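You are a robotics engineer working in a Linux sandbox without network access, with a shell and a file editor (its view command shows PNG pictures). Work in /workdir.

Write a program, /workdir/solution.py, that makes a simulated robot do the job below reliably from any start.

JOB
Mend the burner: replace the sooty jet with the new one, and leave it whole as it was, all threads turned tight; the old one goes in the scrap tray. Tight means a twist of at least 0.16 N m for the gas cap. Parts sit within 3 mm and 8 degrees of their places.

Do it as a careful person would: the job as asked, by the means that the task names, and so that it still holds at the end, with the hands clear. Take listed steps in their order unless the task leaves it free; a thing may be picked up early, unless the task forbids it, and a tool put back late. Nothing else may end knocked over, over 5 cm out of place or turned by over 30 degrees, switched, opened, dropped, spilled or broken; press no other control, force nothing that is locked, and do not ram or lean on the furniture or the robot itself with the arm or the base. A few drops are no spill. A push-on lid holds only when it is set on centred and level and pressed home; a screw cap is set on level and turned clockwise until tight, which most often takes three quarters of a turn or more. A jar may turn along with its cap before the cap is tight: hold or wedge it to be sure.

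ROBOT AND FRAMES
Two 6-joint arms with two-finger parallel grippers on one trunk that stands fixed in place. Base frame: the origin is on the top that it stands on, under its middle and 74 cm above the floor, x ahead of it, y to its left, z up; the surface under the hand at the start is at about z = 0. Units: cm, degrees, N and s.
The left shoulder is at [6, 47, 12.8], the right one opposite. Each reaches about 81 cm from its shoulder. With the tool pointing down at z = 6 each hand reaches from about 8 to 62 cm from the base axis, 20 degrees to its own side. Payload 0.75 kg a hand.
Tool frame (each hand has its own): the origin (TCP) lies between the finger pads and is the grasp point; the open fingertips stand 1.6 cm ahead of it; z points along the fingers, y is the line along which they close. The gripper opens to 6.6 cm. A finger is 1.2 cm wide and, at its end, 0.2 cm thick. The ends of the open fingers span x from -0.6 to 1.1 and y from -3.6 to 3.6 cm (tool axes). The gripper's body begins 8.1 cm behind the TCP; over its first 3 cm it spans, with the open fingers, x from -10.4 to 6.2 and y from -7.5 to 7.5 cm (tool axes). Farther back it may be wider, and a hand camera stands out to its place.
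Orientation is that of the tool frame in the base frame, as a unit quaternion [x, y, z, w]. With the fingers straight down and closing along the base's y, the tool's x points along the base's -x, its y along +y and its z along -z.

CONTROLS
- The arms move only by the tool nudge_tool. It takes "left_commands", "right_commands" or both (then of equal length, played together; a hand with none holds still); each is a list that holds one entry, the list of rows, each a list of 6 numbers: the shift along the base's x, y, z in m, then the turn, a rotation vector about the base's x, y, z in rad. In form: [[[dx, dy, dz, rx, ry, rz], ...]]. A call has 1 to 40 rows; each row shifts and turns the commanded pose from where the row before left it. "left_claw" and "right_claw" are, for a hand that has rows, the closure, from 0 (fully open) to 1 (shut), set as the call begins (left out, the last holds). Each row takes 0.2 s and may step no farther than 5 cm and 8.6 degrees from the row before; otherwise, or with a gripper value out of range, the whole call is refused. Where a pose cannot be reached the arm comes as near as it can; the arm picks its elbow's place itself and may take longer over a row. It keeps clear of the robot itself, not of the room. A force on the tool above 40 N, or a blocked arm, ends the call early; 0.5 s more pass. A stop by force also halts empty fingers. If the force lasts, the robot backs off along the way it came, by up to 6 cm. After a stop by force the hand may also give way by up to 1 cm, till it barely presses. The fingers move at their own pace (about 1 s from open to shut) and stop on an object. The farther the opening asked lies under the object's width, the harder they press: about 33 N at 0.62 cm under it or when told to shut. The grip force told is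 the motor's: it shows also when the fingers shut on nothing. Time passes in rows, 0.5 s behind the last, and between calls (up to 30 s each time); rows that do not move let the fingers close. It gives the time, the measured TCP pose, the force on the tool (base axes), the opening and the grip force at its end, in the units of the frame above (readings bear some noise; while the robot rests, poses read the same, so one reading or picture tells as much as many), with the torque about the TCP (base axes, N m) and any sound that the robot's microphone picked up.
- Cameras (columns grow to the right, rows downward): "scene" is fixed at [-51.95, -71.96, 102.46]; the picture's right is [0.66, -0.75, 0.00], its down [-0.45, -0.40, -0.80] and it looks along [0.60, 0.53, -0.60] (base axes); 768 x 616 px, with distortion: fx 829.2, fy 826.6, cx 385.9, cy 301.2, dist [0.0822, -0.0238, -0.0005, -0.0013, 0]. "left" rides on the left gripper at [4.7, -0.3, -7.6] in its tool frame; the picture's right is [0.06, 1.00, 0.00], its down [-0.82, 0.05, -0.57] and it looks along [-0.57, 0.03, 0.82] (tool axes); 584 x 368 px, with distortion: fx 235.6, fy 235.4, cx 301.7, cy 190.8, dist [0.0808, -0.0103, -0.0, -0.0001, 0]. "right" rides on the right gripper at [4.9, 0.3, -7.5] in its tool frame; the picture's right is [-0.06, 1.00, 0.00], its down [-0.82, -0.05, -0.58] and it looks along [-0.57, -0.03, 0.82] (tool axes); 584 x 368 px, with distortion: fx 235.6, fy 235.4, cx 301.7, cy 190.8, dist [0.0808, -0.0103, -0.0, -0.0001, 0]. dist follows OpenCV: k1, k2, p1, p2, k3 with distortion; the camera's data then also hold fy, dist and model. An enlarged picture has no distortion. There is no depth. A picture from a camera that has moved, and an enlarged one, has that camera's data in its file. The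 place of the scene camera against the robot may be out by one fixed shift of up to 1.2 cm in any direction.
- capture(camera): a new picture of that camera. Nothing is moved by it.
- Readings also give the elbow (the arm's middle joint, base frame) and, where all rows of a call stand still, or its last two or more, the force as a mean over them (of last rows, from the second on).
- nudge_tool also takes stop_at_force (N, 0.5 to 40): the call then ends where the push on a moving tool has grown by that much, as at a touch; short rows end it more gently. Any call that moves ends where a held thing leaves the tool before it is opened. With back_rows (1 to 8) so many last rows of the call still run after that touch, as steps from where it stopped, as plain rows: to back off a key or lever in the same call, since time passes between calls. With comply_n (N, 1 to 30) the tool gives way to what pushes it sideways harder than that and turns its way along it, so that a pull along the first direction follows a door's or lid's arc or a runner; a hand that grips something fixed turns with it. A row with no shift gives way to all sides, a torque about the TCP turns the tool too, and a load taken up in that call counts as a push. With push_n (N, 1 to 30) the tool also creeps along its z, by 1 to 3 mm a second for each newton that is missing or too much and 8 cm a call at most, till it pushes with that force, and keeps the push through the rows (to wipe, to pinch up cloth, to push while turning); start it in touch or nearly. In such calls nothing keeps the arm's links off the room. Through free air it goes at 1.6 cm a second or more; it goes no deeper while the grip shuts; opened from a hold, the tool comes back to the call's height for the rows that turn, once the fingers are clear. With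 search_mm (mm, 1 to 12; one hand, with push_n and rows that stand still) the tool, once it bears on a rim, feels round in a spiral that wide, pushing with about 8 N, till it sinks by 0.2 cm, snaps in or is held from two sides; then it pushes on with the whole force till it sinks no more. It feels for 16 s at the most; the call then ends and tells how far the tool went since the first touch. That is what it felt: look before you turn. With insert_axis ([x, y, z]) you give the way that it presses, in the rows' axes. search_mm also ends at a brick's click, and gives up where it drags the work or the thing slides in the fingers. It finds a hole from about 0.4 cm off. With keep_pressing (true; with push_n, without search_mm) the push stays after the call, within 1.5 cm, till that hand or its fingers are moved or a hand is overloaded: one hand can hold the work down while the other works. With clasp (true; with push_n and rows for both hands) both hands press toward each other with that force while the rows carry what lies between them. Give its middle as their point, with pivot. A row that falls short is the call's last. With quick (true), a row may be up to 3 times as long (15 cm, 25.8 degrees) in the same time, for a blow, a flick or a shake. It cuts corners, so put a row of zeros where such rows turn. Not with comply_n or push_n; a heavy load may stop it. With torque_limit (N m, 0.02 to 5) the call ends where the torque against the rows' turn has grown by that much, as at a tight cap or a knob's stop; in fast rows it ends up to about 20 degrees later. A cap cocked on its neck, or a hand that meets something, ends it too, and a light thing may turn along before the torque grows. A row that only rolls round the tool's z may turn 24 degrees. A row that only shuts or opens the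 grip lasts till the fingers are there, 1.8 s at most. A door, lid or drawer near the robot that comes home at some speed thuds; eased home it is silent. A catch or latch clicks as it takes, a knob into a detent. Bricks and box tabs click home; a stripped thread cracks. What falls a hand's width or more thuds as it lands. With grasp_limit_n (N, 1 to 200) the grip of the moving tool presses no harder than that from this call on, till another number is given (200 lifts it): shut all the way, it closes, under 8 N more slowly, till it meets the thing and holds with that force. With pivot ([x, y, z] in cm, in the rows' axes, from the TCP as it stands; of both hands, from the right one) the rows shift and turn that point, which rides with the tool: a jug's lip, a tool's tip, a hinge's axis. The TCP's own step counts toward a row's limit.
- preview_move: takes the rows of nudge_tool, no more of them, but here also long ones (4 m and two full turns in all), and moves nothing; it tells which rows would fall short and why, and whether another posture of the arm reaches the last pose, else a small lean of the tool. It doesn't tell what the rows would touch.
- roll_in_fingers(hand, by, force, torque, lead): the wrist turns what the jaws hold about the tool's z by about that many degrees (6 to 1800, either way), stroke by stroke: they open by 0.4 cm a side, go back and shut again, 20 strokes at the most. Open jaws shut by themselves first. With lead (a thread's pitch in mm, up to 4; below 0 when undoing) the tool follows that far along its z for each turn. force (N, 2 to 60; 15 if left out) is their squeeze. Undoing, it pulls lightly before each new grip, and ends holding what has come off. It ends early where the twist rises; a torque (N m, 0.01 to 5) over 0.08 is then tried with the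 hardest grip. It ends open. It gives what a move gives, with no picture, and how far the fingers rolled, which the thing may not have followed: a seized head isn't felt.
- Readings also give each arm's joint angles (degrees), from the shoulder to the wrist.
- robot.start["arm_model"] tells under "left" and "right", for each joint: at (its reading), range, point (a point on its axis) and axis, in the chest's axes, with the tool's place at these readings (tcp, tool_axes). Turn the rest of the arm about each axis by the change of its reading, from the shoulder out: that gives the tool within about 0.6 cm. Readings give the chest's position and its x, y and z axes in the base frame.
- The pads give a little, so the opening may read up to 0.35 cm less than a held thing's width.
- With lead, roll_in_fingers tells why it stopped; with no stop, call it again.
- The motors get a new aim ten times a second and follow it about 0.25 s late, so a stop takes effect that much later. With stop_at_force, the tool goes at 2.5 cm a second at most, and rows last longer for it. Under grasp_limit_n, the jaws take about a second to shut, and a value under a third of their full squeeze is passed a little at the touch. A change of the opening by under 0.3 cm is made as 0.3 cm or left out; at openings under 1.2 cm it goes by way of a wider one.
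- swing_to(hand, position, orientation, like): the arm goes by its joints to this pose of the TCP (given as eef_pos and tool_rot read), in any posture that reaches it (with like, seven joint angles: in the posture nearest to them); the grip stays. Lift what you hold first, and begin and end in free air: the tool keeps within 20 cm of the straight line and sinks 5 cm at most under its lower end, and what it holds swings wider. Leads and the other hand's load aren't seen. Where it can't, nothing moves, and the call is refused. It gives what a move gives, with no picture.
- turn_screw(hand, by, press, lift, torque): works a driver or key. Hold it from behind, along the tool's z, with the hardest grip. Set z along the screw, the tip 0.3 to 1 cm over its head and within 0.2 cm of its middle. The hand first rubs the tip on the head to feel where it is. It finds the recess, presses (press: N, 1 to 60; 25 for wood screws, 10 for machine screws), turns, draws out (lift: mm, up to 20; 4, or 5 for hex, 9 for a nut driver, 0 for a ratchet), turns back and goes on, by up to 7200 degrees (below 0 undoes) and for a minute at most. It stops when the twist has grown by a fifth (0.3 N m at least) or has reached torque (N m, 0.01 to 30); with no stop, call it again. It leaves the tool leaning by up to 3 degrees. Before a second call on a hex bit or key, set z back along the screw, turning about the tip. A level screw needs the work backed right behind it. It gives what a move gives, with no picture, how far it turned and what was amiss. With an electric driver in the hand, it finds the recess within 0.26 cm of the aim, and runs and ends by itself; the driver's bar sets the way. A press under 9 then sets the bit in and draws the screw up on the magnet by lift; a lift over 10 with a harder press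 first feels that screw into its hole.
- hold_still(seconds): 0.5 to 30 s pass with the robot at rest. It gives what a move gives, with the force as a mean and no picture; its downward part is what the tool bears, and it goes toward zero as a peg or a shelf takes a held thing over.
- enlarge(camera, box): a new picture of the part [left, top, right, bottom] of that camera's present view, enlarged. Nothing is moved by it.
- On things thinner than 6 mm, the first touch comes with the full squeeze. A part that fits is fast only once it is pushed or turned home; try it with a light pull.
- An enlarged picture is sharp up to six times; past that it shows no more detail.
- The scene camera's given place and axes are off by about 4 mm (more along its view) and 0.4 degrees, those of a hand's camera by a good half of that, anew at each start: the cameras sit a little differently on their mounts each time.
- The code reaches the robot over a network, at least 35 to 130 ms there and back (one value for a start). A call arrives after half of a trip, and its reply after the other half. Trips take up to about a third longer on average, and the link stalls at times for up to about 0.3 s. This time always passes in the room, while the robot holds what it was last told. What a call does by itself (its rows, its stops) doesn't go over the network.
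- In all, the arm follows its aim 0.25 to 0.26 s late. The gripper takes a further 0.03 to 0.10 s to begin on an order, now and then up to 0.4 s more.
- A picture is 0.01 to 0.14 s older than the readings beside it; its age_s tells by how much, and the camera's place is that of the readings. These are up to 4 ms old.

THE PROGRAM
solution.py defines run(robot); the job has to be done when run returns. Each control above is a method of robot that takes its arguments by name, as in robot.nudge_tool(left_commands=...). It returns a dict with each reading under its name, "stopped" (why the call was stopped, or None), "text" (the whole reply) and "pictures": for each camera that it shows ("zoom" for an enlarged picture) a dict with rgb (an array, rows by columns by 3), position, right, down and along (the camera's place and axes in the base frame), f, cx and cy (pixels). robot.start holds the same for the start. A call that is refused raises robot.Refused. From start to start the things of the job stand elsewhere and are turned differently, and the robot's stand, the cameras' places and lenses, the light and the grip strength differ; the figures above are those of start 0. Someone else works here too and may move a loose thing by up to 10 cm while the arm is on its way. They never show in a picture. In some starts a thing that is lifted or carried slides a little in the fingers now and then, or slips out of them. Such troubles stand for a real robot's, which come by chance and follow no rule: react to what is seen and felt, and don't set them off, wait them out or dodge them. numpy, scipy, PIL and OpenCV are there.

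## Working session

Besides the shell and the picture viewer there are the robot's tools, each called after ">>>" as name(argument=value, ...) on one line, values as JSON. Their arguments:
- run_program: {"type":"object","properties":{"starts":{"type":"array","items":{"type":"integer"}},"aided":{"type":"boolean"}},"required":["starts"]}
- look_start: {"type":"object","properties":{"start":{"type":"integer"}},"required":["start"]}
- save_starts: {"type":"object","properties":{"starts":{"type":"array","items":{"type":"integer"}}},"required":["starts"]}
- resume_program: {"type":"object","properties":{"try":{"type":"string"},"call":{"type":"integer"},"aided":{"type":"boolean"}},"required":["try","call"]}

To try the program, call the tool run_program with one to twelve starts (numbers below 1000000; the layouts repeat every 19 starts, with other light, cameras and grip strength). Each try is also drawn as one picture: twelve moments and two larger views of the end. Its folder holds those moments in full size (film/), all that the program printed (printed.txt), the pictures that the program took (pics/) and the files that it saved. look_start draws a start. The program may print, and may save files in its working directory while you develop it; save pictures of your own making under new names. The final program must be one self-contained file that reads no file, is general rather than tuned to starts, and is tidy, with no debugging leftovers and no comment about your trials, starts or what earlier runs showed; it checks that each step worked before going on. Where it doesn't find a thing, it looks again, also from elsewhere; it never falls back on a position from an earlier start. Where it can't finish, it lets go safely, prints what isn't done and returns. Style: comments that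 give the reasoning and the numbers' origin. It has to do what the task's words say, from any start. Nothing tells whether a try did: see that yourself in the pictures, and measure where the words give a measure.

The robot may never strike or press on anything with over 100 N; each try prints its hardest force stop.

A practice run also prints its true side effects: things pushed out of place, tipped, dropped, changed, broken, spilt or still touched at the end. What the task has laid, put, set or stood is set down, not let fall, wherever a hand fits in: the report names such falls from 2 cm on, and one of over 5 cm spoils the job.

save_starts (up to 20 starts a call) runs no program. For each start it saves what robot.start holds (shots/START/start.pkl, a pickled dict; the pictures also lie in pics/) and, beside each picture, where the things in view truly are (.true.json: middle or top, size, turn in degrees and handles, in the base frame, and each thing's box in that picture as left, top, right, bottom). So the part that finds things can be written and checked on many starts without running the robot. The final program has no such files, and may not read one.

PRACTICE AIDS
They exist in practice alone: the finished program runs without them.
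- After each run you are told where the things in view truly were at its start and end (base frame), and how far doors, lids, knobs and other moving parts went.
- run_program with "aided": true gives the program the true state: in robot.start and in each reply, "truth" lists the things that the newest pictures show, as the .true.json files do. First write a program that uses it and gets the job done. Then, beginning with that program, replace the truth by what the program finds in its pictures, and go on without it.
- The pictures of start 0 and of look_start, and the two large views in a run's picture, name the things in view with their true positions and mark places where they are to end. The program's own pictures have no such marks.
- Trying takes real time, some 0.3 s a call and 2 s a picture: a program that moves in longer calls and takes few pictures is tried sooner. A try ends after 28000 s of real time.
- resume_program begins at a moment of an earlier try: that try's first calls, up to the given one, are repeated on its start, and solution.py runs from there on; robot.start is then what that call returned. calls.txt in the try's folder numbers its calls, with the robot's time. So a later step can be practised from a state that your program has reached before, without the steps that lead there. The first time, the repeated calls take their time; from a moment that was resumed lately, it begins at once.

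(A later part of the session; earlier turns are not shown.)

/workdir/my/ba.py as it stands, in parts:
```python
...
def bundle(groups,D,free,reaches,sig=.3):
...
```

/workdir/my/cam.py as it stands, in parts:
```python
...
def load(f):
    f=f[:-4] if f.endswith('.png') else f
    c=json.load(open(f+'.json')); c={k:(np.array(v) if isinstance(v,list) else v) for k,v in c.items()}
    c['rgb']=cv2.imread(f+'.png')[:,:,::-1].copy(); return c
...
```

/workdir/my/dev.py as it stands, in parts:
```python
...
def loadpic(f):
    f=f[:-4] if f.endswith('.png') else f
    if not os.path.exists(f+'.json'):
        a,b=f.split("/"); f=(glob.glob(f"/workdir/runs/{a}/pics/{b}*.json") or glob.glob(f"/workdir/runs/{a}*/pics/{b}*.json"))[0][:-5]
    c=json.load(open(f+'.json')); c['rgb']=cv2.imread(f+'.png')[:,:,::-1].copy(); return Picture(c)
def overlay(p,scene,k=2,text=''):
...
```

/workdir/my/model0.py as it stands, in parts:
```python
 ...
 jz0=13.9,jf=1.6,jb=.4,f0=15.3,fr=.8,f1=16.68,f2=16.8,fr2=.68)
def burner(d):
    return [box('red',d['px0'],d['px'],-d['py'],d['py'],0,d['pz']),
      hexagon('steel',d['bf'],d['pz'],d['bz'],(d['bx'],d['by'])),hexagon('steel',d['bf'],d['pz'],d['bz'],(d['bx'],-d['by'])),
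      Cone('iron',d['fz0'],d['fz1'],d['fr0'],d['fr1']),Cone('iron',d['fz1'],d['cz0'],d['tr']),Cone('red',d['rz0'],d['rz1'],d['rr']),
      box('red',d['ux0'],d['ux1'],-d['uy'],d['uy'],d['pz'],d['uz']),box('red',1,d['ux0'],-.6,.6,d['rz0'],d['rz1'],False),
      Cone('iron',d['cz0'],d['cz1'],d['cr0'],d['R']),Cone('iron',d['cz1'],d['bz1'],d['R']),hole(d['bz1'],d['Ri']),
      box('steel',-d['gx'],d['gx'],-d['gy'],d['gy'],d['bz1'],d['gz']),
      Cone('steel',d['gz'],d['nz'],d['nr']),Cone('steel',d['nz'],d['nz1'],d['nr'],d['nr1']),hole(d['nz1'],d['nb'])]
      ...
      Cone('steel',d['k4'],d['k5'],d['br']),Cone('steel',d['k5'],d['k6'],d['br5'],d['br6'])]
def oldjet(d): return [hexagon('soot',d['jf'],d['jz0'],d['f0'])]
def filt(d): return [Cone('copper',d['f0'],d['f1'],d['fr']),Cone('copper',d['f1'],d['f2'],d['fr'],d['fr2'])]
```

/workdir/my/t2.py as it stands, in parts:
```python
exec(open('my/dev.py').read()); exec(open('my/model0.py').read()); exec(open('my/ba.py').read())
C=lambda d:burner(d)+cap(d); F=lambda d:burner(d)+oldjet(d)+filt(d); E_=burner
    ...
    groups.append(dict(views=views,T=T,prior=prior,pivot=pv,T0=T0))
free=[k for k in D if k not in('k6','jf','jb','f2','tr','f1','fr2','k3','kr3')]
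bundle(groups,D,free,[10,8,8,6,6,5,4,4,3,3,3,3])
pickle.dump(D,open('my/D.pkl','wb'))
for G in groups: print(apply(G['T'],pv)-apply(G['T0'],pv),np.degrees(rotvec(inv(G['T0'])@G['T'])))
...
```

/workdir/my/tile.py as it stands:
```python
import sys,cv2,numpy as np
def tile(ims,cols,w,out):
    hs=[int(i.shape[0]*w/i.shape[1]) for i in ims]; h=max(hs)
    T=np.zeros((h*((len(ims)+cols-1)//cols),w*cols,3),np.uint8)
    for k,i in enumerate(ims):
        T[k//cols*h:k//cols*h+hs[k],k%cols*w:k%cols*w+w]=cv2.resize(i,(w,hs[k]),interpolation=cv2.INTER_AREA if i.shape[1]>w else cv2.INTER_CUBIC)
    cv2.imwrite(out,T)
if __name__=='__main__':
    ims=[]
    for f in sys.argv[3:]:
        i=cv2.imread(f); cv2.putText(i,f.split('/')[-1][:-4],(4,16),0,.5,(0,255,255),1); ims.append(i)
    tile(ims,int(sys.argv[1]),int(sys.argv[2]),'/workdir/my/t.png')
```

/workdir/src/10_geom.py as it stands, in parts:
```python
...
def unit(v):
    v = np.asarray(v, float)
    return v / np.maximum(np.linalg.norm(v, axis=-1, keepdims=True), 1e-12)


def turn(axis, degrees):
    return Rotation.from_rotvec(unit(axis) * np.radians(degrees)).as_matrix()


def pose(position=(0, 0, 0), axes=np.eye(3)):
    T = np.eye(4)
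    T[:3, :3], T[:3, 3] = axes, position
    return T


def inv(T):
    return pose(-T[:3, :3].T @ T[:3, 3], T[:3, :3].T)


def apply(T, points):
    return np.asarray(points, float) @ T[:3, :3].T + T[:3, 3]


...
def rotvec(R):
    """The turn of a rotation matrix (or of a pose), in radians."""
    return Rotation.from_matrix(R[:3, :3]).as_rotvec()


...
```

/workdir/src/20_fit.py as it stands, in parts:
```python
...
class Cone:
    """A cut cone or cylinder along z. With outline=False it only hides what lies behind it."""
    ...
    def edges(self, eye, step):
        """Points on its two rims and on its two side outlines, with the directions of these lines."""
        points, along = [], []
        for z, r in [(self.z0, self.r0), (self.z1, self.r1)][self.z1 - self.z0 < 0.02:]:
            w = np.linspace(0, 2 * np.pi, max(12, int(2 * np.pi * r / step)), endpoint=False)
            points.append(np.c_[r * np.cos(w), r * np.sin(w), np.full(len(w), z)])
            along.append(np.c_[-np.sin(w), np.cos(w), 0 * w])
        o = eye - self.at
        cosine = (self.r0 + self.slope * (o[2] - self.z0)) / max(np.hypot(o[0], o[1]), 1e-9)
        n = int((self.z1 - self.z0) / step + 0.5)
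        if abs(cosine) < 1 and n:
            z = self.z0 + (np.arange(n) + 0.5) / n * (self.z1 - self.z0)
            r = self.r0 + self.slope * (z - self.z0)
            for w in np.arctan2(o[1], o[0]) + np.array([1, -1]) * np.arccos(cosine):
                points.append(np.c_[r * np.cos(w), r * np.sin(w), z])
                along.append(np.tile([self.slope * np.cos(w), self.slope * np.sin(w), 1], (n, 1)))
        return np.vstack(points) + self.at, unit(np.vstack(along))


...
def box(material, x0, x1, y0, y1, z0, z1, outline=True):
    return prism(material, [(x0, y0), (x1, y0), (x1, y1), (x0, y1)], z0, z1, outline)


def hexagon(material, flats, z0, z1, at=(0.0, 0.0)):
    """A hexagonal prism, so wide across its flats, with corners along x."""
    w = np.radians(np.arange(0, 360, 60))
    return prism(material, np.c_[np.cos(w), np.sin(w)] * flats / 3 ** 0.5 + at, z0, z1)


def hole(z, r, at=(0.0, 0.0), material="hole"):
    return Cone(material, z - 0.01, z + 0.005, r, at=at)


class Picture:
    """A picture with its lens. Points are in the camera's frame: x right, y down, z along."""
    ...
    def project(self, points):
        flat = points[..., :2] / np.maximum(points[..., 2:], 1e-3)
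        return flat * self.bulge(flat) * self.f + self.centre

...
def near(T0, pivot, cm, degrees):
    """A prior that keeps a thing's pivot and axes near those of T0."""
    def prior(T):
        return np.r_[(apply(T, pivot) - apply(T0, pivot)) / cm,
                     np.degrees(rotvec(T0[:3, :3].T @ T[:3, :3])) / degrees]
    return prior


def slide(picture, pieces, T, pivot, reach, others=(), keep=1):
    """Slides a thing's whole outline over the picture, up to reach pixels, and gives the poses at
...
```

View /workdir/my/t.png

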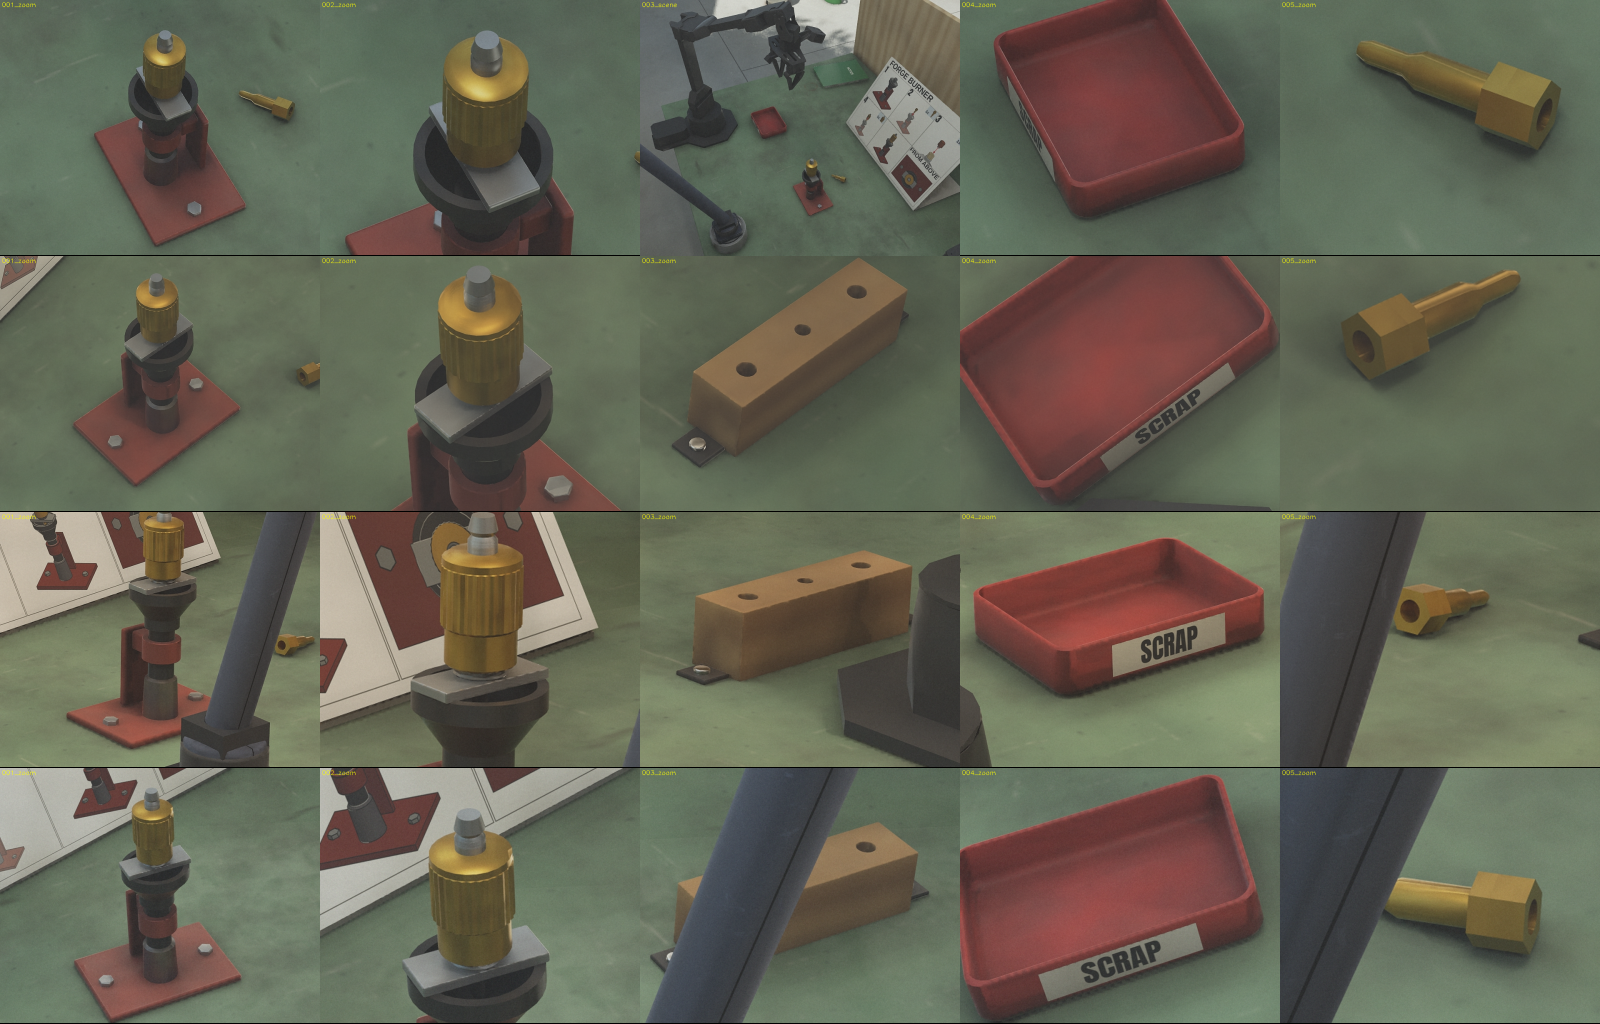

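```bash
cd /workdir; sed -i 's/\[self.z1 - self.z0 < 0.02:\]/[int(self.z1 - self.z0 < 0.02):]/' src/20_fit.py; export OMP_NUM_THREADS=1; time python3 my/t2.py
```

```text
support [0.95 0.95 0.94 0.96 0.78 0.97 0.94 0.93 0.81 0.74 0.91 0.87 0.96 0.96 0.88 0.82 0.81 0.86 0.94 0.95 0.95 0.94]
px0=-3.443(8) px=4.937(9) bx=0.800(6) py=5.948(6) pz=0.497(13) by=4.603(5) bf=1.109(6) bz=0.898(14) fz0=0.501(16) fz1=3.714(34) fr0=1.467(8) fr1=1.333(9) rz0=5.457(14) rz1=7.165(31) rr=1.593(7) ux0=2.900(300) ux1=3.548(9) uy=1.337(7) uz=7.262(13) cz0=8.175(56) cz1=10.800(6) cr0=1.410(39) R=2.743(2) bz1=11.700(5) Ri=2.290(2) gx=1.089(2) gy=2.677(3) gz=12.140(5) nr=1.077(3) nz=13.639(9) nz1=13.799(7) nr1=0.977(5) nb=0.612(3) k0=12.661(6) k1=14.268(11) kr0=1.442(2) kr=1.618(2) k2=16.973(6) k4=17.216(6) kr4=1.308(14) br=0.599(2) k5=18.116(15) br5=0.601(4) br6=0.411(5) jz0=13.790(18) f0=15.111(13) fr=0.754(3)
[-0.291  0.003 -1.382] [-0.031  0.235 -0.06 ]
[-0.013 -0.359 -0.75 ] [-0.05   0.114  0.35 ]
[-0.067 -1.842 -0.018] [-0.146 -0.483 -0.078]
[-0.116 -1.496 -1.125] [-0.228  0.122  0.133]
[-0.295 -0.07  -0.62 ] [ 0.13   0.136 -0.022]
[ 0.118 -1.241 -0.954] [ 0.185 -0.127  0.424]
[0.82  0.206 0.254] [ 1.219 -1.373 -0.519]
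[ 0.663 -0.011  0.212] [ 1.241 -1.438 -0.422]
[0.713 0.137 0.143] [ 0.891 -1.311 -0.596]
[ 0.138 -0.259 -0.21 ] [ 0.794 -1.046 -0.343]
[-0.098  0.608  0.465] [ 1.303 -1.326 -0.723]
[-0.263 -0.096 -0.017] [ 1.179 -1.114 -0.091]
real	1m12.331s
user	1m10.633s
sys	0m0.700s
```

View /workdir/my/t.png

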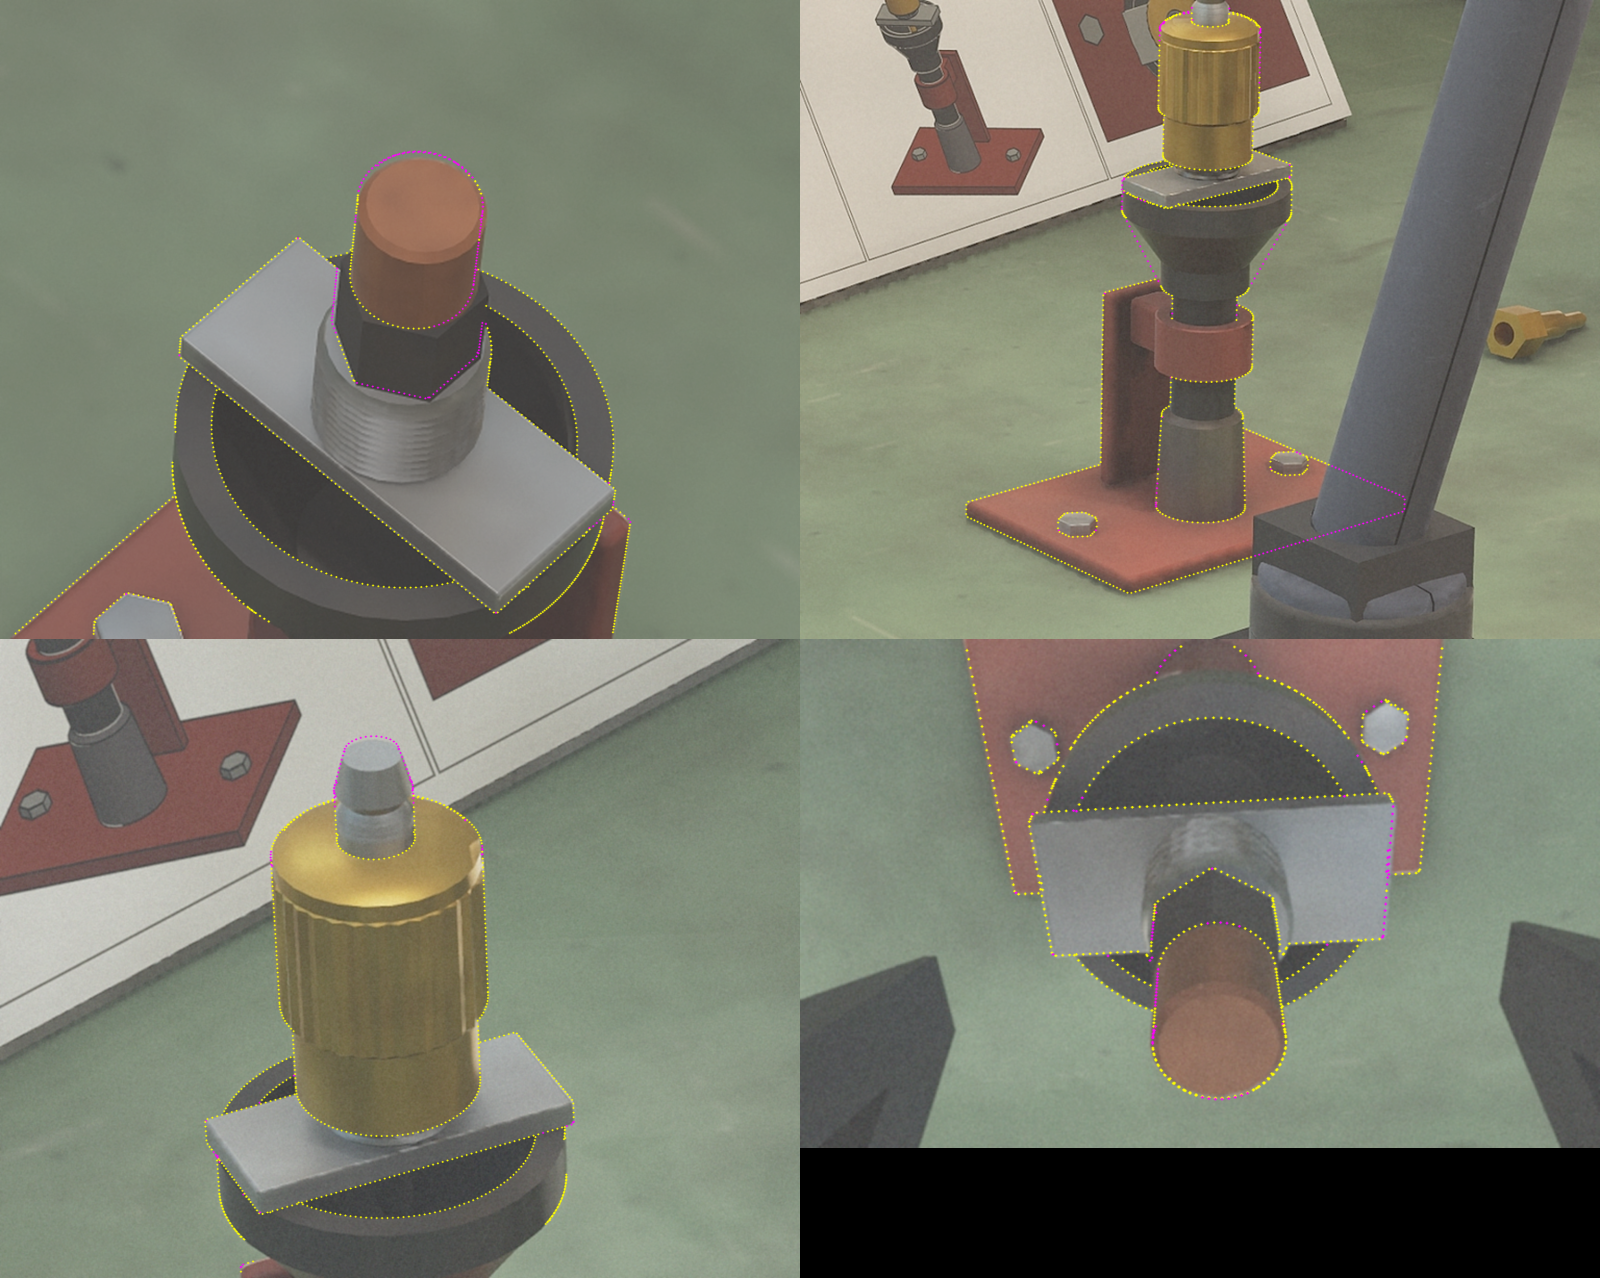

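```bash
cd /workdir; export OMP_NUM_THREADS=1; python3 - <<'E'
import pickle
D=pickle.load(open('my/D.pkl','rb'))
D={k:float(v)*1.0075 for k,v in D.items()}
D.update(k6=18.8,f2=16.8,f1=16.68,cm=9.2,cr0=1.42,jx=0.,jy=-.04,jf=1.6,py=6.0,fr=.8,k3=17.15,tr=1.05)
s=open('my/model0.py').read()
s='D='+repr({k:round(v,3) for k,v in D.items()})+'\n'+s[s.index('def burner'):]
s=s.replace("Cone('iron',d['cz0'],d['cz1'],d['cr0'],d['R'])","Cone('iron',d['cz0'],d['cm'],d['cr0']),Cone('iron',d['cm'],d['cz1'],d['cr0'],d['R'])")
s=s.replace("d['jz0'],d['f0'])]","d['jz0'],d['f0'],(d['jx'],d['jy']))]").replace("d['f1'],d['fr'])","d['f1'],d['fr'],at=(d['jx'],d['jy']))").replace("d['fr2'])]","d['fr2'],at=(d['jx'],d['jy']))]")
open('my/model0.py','w').write(s)
s=open('my/t2.py').read()
s=s.replace("('k6','jf','jb','f2','tr','f1','fr2','k3','kr3')","('py','jb','ux0','fr2','k3','kr3')").replace("[10,8,8,6,6,5,4,4,3,3,3,3]","[6,6,5,4,4,3,3,3]")
open('my/t2.py','w').write(s)
E
python3 my/t2.py
cat > my/t3.py <<'E'
exec(open('my/dev.py').read()); exec(open('my/ba.py').read())
D=dict(hx=2.0,hy=7.5,hz=4.0,s=5.0,r0=.65,r1=.5,r2=.65,tx=1.0,ty=9.5,tz=.3)
def block(d): return [box('wood',-d['hx'],d['hx'],-d['hy'],d['hy'],0,d['hz']),hole(d['hz'],d['r0'],(0,d['s'])),hole(d['hz'],d['r1']),hole(d['hz'],d['r2'],(0,-d['s'])),box('iron',-d['tx'],d['tx'],-d['ty'],d['ty'],0,d['tz'])]
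pv=np.array([0,0,4.]); groups=[]
for B,f in [((27,2),'003/011'),((22,2),'010_start3/003'),((22,-13),'010_start4/003'),((27,2),'010_start6/003'),((22,-13),'009/143')]:
    p=loadpic(f); T0=inv(p.camera)@pose([B[0],B[1]-33,0]); scene=p.width>700
    T=slide(p,block(D),T0,pv,90 if scene else 25)[0]; prior=near(T0,pv,1,.4 if scene else 4)
    T=fit([p],block(D),T,pv,prior,reaches=(16,12,8,6,4)).pose
    groups.append(dict(views=[(p,block)],T=T,prior=prior,pivot=pv,T0=T0))
bundle(groups,D,list(D),[14,12,10,8,6,6,5,4,4,3,3,3],1)
for G in groups: print(apply(G['T'],pv)-apply(G['T0'],pv),np.degrees(rotvec(inv(G['T0'])@G['T'])))
ims=[overlay(p,[(m(D),G['T'])]) for G in groups[1:3]+groups[4:] for p,m in G['views']]
D=dict(z1=.25,r0=.17,r1=.3,z2=1.45,z3=1.85,r3=.5,z4=3.7,f=1.6,L=5.0,b=.4)
def jet(d): return [Cone('brass',0,d['z1'],d['r0'],d['r1']),Cone('brass',d['z1'],d['z2'],d['r1']),Cone('brass',d['z2'],d['z3'],d['r1'],d['r3']),Cone('brass',d['z3'],d['z4'],d['r3']),hexagon('brass',d['f'],d['z4'],d['L']),hole(d['L'],d['b'])]
pv=np.array([0,0,2.5]); groups=[]
for c,yaw,f in [((44.5,-18.5),-82,'003/010'),((16.7,-12.5),83,'010_start3/005'),((38.5,4.4),-57,'010_start10/00[56]'),((27.9,-34.2),101,'010_start4/005'),((10.7,-13.2),-139,'010_start6/005')]:
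    p=loadpic(f); best=None
    for off in (0,90,180,270):
        T0=inv(p.camera)@pose([*c,.6],turn(Z,yaw+off)@turn(Y,81)@turn(Z,30))@pose(-pv)
        T=slide(p,jet(D),T0,pv,130)[0]; prior=near(T0,pv,1,np.array([2,2,10]))
        r=fit([p],jet(D),T,pv,prior,reaches=(16,12,8,6,4))
        if best is None or r.support>best[0]: best=(r.support,off,dict(views=[(p,jet)],T=r.pose,prior=prior,pivot=pv,T0=T0))
    print(best[:2]); groups.append(best[2])
bundle(groups,D,[k for k in D if k!='f'],[14,12,10,8,6,6,5,4,4,3,3,3])
for G in groups: print(apply(G['T'],pv)-apply(G['T0'],pv),np.degrees(rotvec(inv(G['T0'])@G['T'])))
ims+=[overlay(p,[(m(D),G['T'])]) for G in groups[:3] for p,m in G['views']]
tile(ims,3,600,'my/t.png')
E
python3 my/t3.py
```

```text
support [0.96 0.97 0.95 0.95 0.98 0.96 0.94 0.95 0.84 0.78 0.92 0.86 0.96 0.97 0.93 0.94 0.9  0.94 0.96 0.96 0.96 0.96]
px0=-3.480(7) px=4.986(8) bx=0.811(6) pz=0.435(11) by=4.633(4) bf=1.111(6) bz=0.866(14) fz0=0.462(16) fz1=3.683(40) fr0=1.473(8) fr1=1.340(9) tr=1.094(11) rz0=5.442(14) rz1=7.163(31) rr=1.601(7) ux1=3.572(8) uy=1.340(7) uz=7.251(12) cz0=8.190(17) cz1=10.806(5) cr0=1.450(5) R=2.759(2) bz1=11.713(4) Ri=2.304(2) gx=1.097(2) gy=2.694(2) gz=12.153(5) nr=1.083(3) nz=13.657(9) nz1=13.819(7) nr1=0.982(5) nb=0.616(3) k0=12.678(6) k1=14.293(11) kr0=1.451(2) kr=1.626(2) k2=17.013(6) k4=17.254(6) kr4=1.312(17) br=0.602(2) k5=18.148(17) br5=0.603(4) k6=18.747(14) br6=0.455(7) jz0=13.787(15) jf=1.606(5) f0=15.210(14) fr=0.784(2) f1=16.600(13) f2=16.748(14) cm=9.139(19) jx=-0.005(6) jy=-0.047(4)
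[-0.26   0.071 -0.813] [-0.067  0.278 -0.07 ]
[ 0.031 -0.285 -0.194] [-0.106  0.164  0.332]
[-0.091 -1.821  0.561] [-0.104 -0.429 -0.068]
[-0.051 -1.466 -0.3  ] [-0.247  0.114  0.164]
[-0.338 -0.038 -0.045] [ 0.156  0.193 -0.012]
[ 0.135 -1.147 -0.352] [ 0.136 -0.095  0.399]
[0.839 0.146 0.399] [ 1.107 -1.291 -0.534]
[ 0.687 -0.022  0.275] [ 1.053 -1.199 -0.39 ]
[0.716 0.095 0.258] [ 0.901 -1.358 -0.596]
[ 0.135 -0.311 -0.084] [ 0.817 -1.02  -0.484]
[-0.094  0.566  0.583] [ 1.343 -1.279 -0.639]
[-0.263 -0.136  0.094] [ 1.113 -1.054 -0.168]
support [0.97 0.98 0.95 0.61 0.97]
hx=1.996(8) hy=7.523(28) hz=4.377(16) s=5.027(20) r0=0.608(7) r1=0.490(7) r2=0.605(8) tx=1.162(9) ty=9.731(37) tz=0.253(13)
[-0.207  0.262 -0.947] [-0.004 -0.006 -0.072]
[ 0.055 -1.945  0.588] [-0.216 -0.58  -0.114]
[ 0.155 -1.553 -0.135] [-0.323 -0.023 -0.01 ]
[-0.156  0.075  0.12 ] [ 0.077 -0.076 -0.054]
[0.092 0.261 0.711] [-0.331 -1.51  -0.638]
(0.5958999399950431, 0)
(0.21326248421219918, 0)
(0.587344738081345, 0)
(0.5975103734439834, 0)
(0.41812870561258814, 0)
support [0.92 0.23 0.85 0.82 0.68]
z1=0.287(11) r0=0.179(7) r1=0.294(2) z2=1.298(14) z3=1.703(11) r3=0.493(2) z4=3.627(13) L=5.041(16) b=0.430(4)
[-0.163  0.212 -0.758] [ 0.744 -0.182 -0.818]
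[-0.914 -1.556 -0.487] [ 0.177  0.119 -2.38 ]
[ 0.133 -1.257 -0.275] [-0.386  0.533  0.365]
[ 0.093 -1.501 -0.506] [-0.03   0.947 -0.398]
[-0.299  0.104 -0.133] [ 0.435  0.021 -0.743]
```

View /workdir/my/t.png

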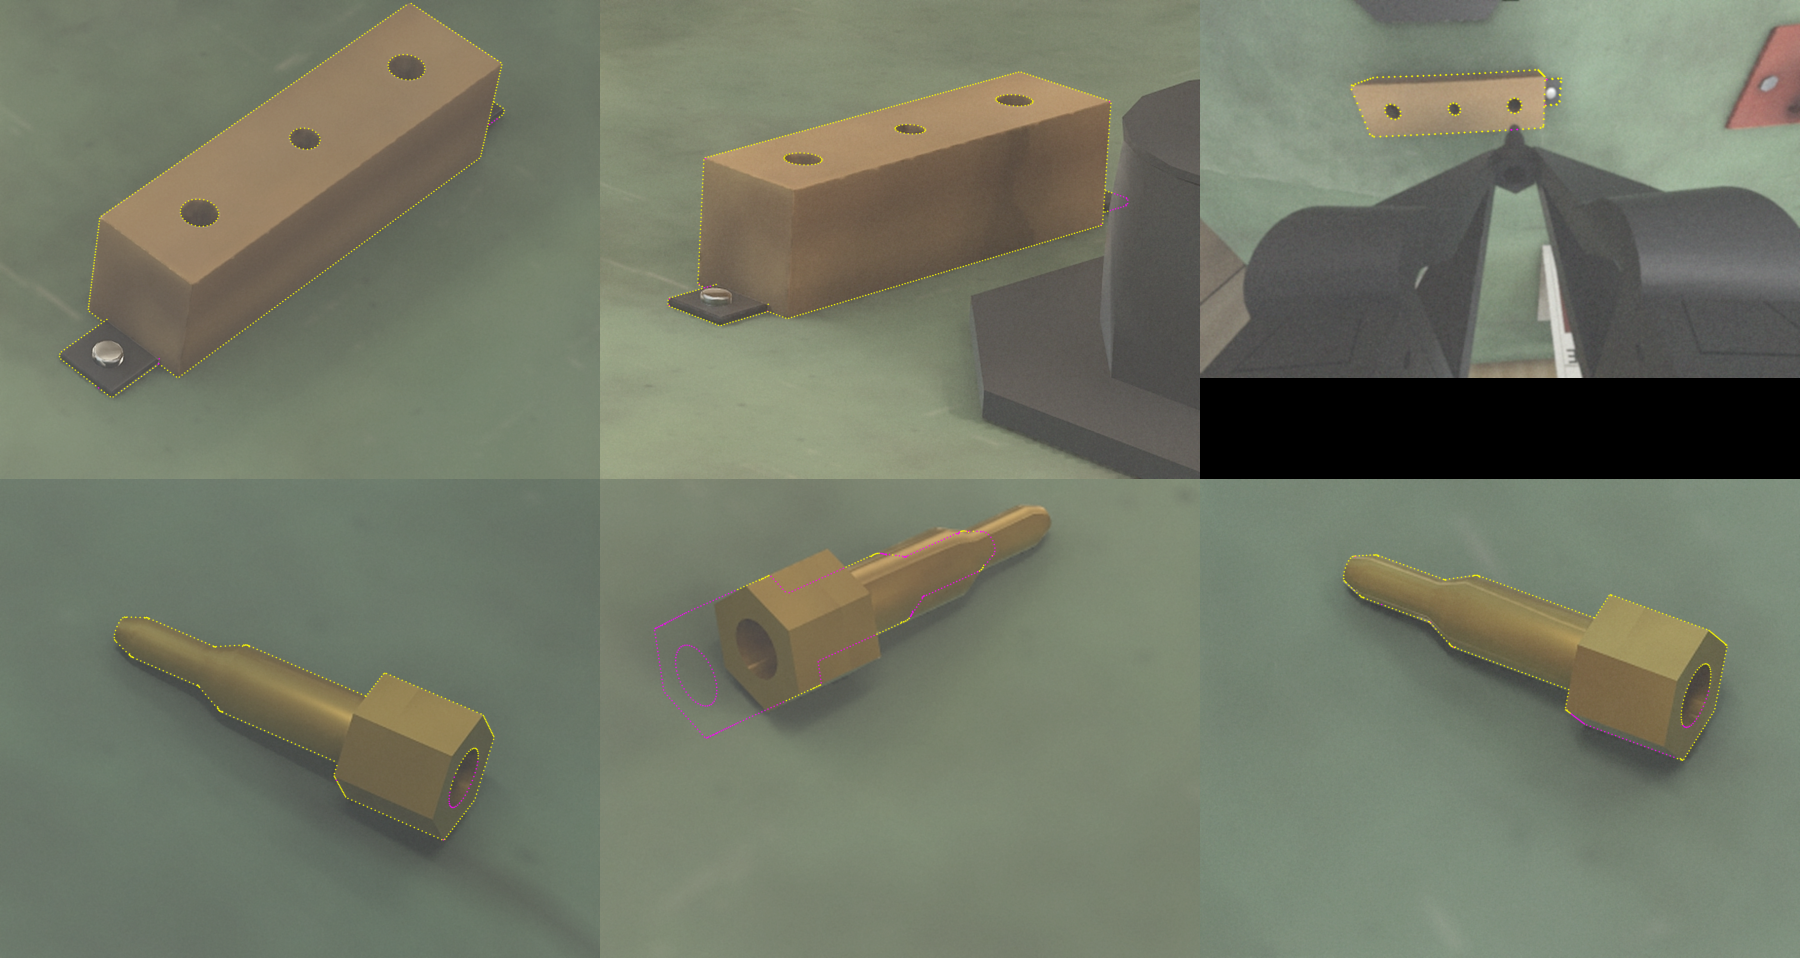

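```bash
cd /workdir
cat > src/25_things.py <<'E'
# ------------------------------------------------------------------------------------------------
# The things, with sizes measured from enlarged pictures. The burner's frame has its origin on the
# bench under the tube, z up, and the red bracket towards +x. Each loose part has its origin in the
# middle of its lower end and z along its axis.
# ------------------------------------------------------------------------------------------------
NECK_TOP = 13.88
BURNER = [
    box("red", -3.48, 4.99, -6.0, 6.0, 0.06, 0.5),
    hexagon("steel", 1.11, 0.5, 0.92, (0.81, 4.63)), hexagon("steel", 1.11, 0.5, 0.92, (0.81, -4.63)),
    Cone("iron", 0.52, 3.74, 1.47, 1.34), Cone("iron", 3.74, 8.25, 1.09), Cone("red", 5.5, 7.22, 1.6),
    box("red", 3.0, 3.57, -1.34, 1.34, 0.5, 7.31), box("red", 1.0, 3.0, -0.6, 0.6, 5.5, 7.2, outline=False),
    Cone("iron", 8.25, 9.2, 1.45), Cone("iron", 9.2, 10.87, 1.45, 2.76), Cone("iron", 10.87, 11.77, 2.76),
    hole(11.77, 2.3), box("steel", -1.1, 1.1, -2.7, 2.7, 11.77, 12.21),
    Cone("steel", 12.21, 13.72, 1.08), Cone("steel", 13.72, NECK_TOP, 1.08, 0.98), hole(NECK_TOP, 0.615),
]

CAP_SEATED = 12.74          # height of the cap's lower rim when it is screwed home
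CAP = [Cone("brass", 0, 1.61, 1.45), Cone("brass", 1.61, 4.33, 1.62), Cone("brass", 4.33, 4.44, 1.5),
       Cone("brass", 4.44, 4.58, 1.5, 1.31), Cone("steel", 4.58, 5.47, 0.6), Cone("steel", 5.47, 6.07, 0.6, 0.45)]

JET_HEAD, JET_LENGTH = 3.61, 5.02       # where the hexagon begins and ends, from the nose


def jet_shape(material):
    return [Cone(material, 0, 0.28, 0.18, 0.295), Cone(material, 0.28, 1.29, 0.295),
            Cone(material, 1.29, 1.7, 0.295, 0.495), Cone(material, 1.7, JET_HEAD, 0.495),
            hexagon(material, 1.6, JET_HEAD, JET_LENGTH), hole(JET_LENGTH, 0.43)]


NEW_JET, OLD_JET = jet_shape("brass"), jet_shape("soot")

SPIGOT, FILTER_LENGTH = 0.7, 2.23
FILTER = [Cone("steel", 0, SPIGOT, 0.37), Cone("copper", SPIGOT, 2.09, 0.785),
          Cone("copper", 2.09, FILTER_LENGTH, 0.785, 0.68)]

# The wooden rack that is bolted to the bench; its origin lies under its middle hole.
RACK_TOP = 4.38
RACK = [box("wood", -2, 2, -7.52, 7.52, 0, RACK_TOP), box("iron", -1.16, 1.16, -9.73, 9.73, 0, 0.25),
        hole(RACK_TOP, 0.605, (0, 5.02)), hole(RACK_TOP, 0.49), hole(RACK_TOP, 0.605, (0, -5.02))]


E
cat > src/30_kin.py <<'E'
# ------------------------------------------------------------------------------------------------
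# Moving.
# ------------------------------------------------------------------------------------------------
JOINTS = [0, 1, 3, 4, 5, 6]         # of the seven readings the third is no joint


class Chain:
    """An arm's kinematics in the base frame, from robot.start["arm_model"]; angles in degrees."""

    def __init__(self, model, chest):
        self.at, self.range = np.array(model["at"])[JOINTS], np.array(model["range"])[JOINTS]
        self.points, self.axes = np.array(model["point"])[JOINTS] + chest, unit(np.array(model["axis"])[JOINTS])
        axes = Rotation.from_matrix(np.array(model["tool_axes"]).T).as_matrix()
        self.tool = pose(np.array(model["tcp"]) + chest, axes)

    def forward(self, q):
        """The tool's pose, and a point and the axis of each joint."""
        R, t, points, axes = np.eye(3), np.zeros(3), np.zeros((6, 3)), np.zeros((6, 3))
        turns = Rotation.from_rotvec(self.axes * np.radians(q - self.at)[:, None]).as_matrix()
        for j in range(6):
            points[j], axes[j] = R @ self.points[j] + t, R @ self.axes[j]
            R = R @ turns[j]
            t = points[j] - R @ self.points[j]
        return pose(t, R) @ self.tool, points, axes

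    def jacobian(self, q):
        """Shift (cm) and turn (degrees) of the tool for one degree of each joint."""
        T, points, axes = self.forward(q)
        return np.vstack([np.radians(np.cross(axes, T[:3, 3] - points)).T, axes.T])

    def solve(self, T, q):
        """The joint angles near q that put the tool at T, or None."""
        q = np.array(q, float)
        for _ in range(40):
            miss = difference(T, self.forward(q)[0])
            if np.abs(miss).max() < 1e-3:
                return q
            J = self.jacobian(q)
            step = np.linalg.solve(J.T @ J + 1e-4 * np.eye(6), J.T @ miss)
            q += step * min(1, 25 / np.abs(step).max())
        return None


def difference(T, T0):
    """The shift (cm) and turn (degrees) that lead from T0 to T."""
    return np.r_[T[:3, 3] - T0[:3, 3], np.degrees(rotvec(T[:3, :3] @ T0[:3, :3].T))]


E
cat > my/build.sh <<'E'
#!/bin/bash
# usage: build.sh [extra files appended]  (no args: the final program)
cd /workdir
if [ $# -eq 0 ]; then cat src/[0-9]*.py > solution.py; else cat src/[0-8]*.py "$@" > solution.py; fi
python3 -m py_compile solution.py && wc -l solution.py
E
chmod +x my/build.sh
cat > my/e1.py <<'E'
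import pickle
def run(robot):
    h='right'; ch=Chain(robot.start['arm_model'][h],np.array(robot.start['chest position'])); log=[]
    S=dict(r=robot.start)
    rd=lambda r:pose(r[h+'_eef_pos'],Rotation.from_quat(r[h+'_tool_rot']).as_matrix())
    qc=np.array(robot.start[h+'_joint angles'])[JOINTS]; S['q']=qc
    def cmd(q,n=1,still=0,tag='',**k):
        rows=[]; T0=ch.forward(S['q'])[0]
        for i in range(1,n+1):
            T=ch.forward(S['q']+(q-S['q'])*i/n)[0]; d=difference(T,T0); T0=T
            rows.append([float(x) for x in np.r_[d[:3]/100,np.radians(d[3:])]])
        r=robot.nudge_tool(**{h+'_commands':[rows+[[0.]*6]*still]},**k); S['q']=q.copy(); S['r']=r
        log.append(dict(tag=tag,cmd=q.copy(),**{k:v for k,v in r.items() if k.startswith(h) or k=='time_s'}))
    q0=ch.solve(pose([30,-25,20],turn(Z,40)@np.diag([-1.,1,-1])),qc)
    cmd(q0,15)
    for j,st in enumerate([.1,.1,.15,.25,.25,.4]):
        for sg,n in ((1,8),(-1,14),(1,12)):
            for i in range(n):
                q=S['q'].copy(); q[j]+=sg*st; cmd(q,tag=j)
        for i in range(2): cmd(S['q'],still=4,tag=j)
        cmd(q0,tag=j)
    for c in (0,.25,.5,.7,.85,1):
        cmd(q0,still=6,right_claw=c,tag='claw')
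        robot.capture(camera=h); robot.enlarge(camera=h,box=[190,100,410,240])
        if c==.5:
            p=Picture(robot.start['pictures']['scene']); u,v=p.project(apply(inv(p.camera),[30,-25,27]))
            robot.enlarge(camera='scene',box=[int(u-110),int(v-90),int(u+110),int(v+90)])
    pickle.dump((log,robot.start['arm_model']),open('log.pkl','wb'))
E
my/build.sh my/e1.py
```

```text
458 solution.py
```

>>> run_program(starts=[6])

```text
start 6: the program ran to its end; ended at 209 s after 242 calls; force stops 0; side effects: none; picture: runs/011_start6/film.png
truly, at the start (base frame, cm): new jet middle [10.7, -13.2, 0.6], turned -139.0 degrees; gas cap middle [27.0, 2.0, 15.8], turned -90.0 degrees; scrap tray top [27.0, 38.0, 0.4], turned -90.0 degrees; scrap tray middle [27.0, 38.0, 1.4], turned -90.0 degrees; leaflet middle [58.7, -0.1, 13.3], turned -70.0 degrees
truly, at the end (base frame, cm): new jet middle [10.7, -13.2, 0.6], turned -139.0 degrees; gas cap middle [27.0, 2.0, 15.8], turned -90.0 degrees; scrap tray top [27.0, 38.0, 0.4], turned -90.0 degrees; scrap tray middle [27.0, 38.0, 1.4], turned -90.0 degrees; leaflet middle [58.7, -0.1, 13.3], turned -70.0 degrees
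```

```bash
cd /workdir; d=$(ls -d runs/* | tail -1); echo $d; cat > my/t4.py <<'E'
exec(open('my/dev.py').read())
log,am=pickle.load(open(sys.argv[1]+'/log.pkl','rb')); ch=Chain(am['right'],np.array([0,0,12.8]))
im=np.full((600,1800,3),255,np.uint8)
for j in range(6):
    L=[l for l in log if l['tag']==j]
    q=np.array([l['right_joint angles'] for l in L])[:,JOINTS]; c=np.array([l['cmd'] for l in L])
    tau=np.array([ch.jacobian(a).T@np.r_[np.array(l['right_contact_force'])/100*57.3,l['right_ft_torque']] for a,l in zip(q,L)])
    print(j,'lag',np.round((c-q)[::2,j],2)); print('  tau',np.round(tau[::2,j],2))
E
python3 my/t4.py $d; ls $d/pics/*.png | tail -13 | tr '\n' ' '
```

```text
runs/011_start6
0 lag [ 0.36  0.16 -0.04  0.06 -0.14 -0.34 -0.34 -0.24 -0.34 -0.34 -0.24 -0.04  0.16  0.16 -0.04 -0.04  0.06  0.06 -0.24]
  tau [-0.36 -0.57 -0.39 -0.45 -0.   -0.1   0.02  0.16  0.25  0.31  0.22  0.46 -0.36 -0.39 -0.34 -0.14 -0.32 -0.39  0.08]
1 lag [ 0.33  0.43  0.53  0.43  0.33  0.13 -0.07 -0.27 -0.47 -0.67 -0.77 -0.77 -0.57 -0.37 -0.17  0.03  0.23  0.33 -0.27]
  tau [-0.36 -0.3  -1.07  0.08 -0.79 -0.13 -0.39  0.37  0.46  0.03  0.69  0.54  0.43 -0.41 -0.48 -0.24 -0.1  -0.25  0.29]
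2 lag [-0.3  -0.   -0.1  -0.3  -0.4  -0.6  -0.8  -0.8  -0.8  -0.8  -0.8  -0.7  -0.4  -0.5  -0.3  -0.1  -0.1  -0.05 -0.85]
  tau [-0.75 -2.92 -2.99 -2.18  0.64  0.32  3.05  3.34  3.44  2.77  2.82  2.25 -3.16 -3.34 -2.51 -1.49 -0.71 -2.11  3.45]
3 lag [ 0.35  0.35  0.05  0.15  0.15 -0.35 -0.35 -0.25 -0.25 -0.25 -0.05 -0.05  0.15  0.15  0.15  0.15  0.15  0.4  -0.1 ]
  tau [-0.09 -0.14  0.01 -0.1   0.27  0.3   0.38 -0.02  0.03  0.17 -0.1   0.13 -0.07 -0.06 -0.19  0.08 -0.2  -0.19  0.14]
4 lag [ 0.42  0.62  0.62  0.42  0.32  0.12 -0.18 -0.08 -0.18 -0.28  0.02  0.02  0.22  0.72  0.42  0.62  0.52  0.37  0.07]
  tau [-1.52 -0.84 -1.09 -0.37 -0.35  0.15  0.24  0.1   0.52  0.74  0.23  0.12  0.33 -1.3   0.01 -0.38 -0.07 -0.18  0.29]
5 lag [-0.09  0.31  0.21  0.01 -0.29 -0.39 -0.29 -0.29 -0.09 -0.49 -0.49  0.01  0.31  0.31 -0.09  0.41  0.21  0.01 -0.49]
  tau [-0.02 -0.02 -0.03 -0.01  0.03  0.02  0.02  0.03  0.05  0.06  0.04  0.02 -0.04 -0.04 -0.02  0.02  0.02 -0.02  0.03]
runs/011_start6/pics/255_right.png runs/011_start6/pics/256_zoom.png runs/011_start6/pics/258_right.png runs/011_start6/pics/259_zoom.png runs/011_start6/pics/261_right.png runs/011_start6/pics/262_zoom.png runs/011_start6/pics/263_zoom.png runs/011_start6/pics/265_right.png runs/011_start6/pics/266_zoom.png runs/011_start6/pics/268_right.png runs/011_start6/pics/269_zoom.png runs/011_start6/pics/272_right.png runs/011_start6/pics/273_zoom.png 
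```

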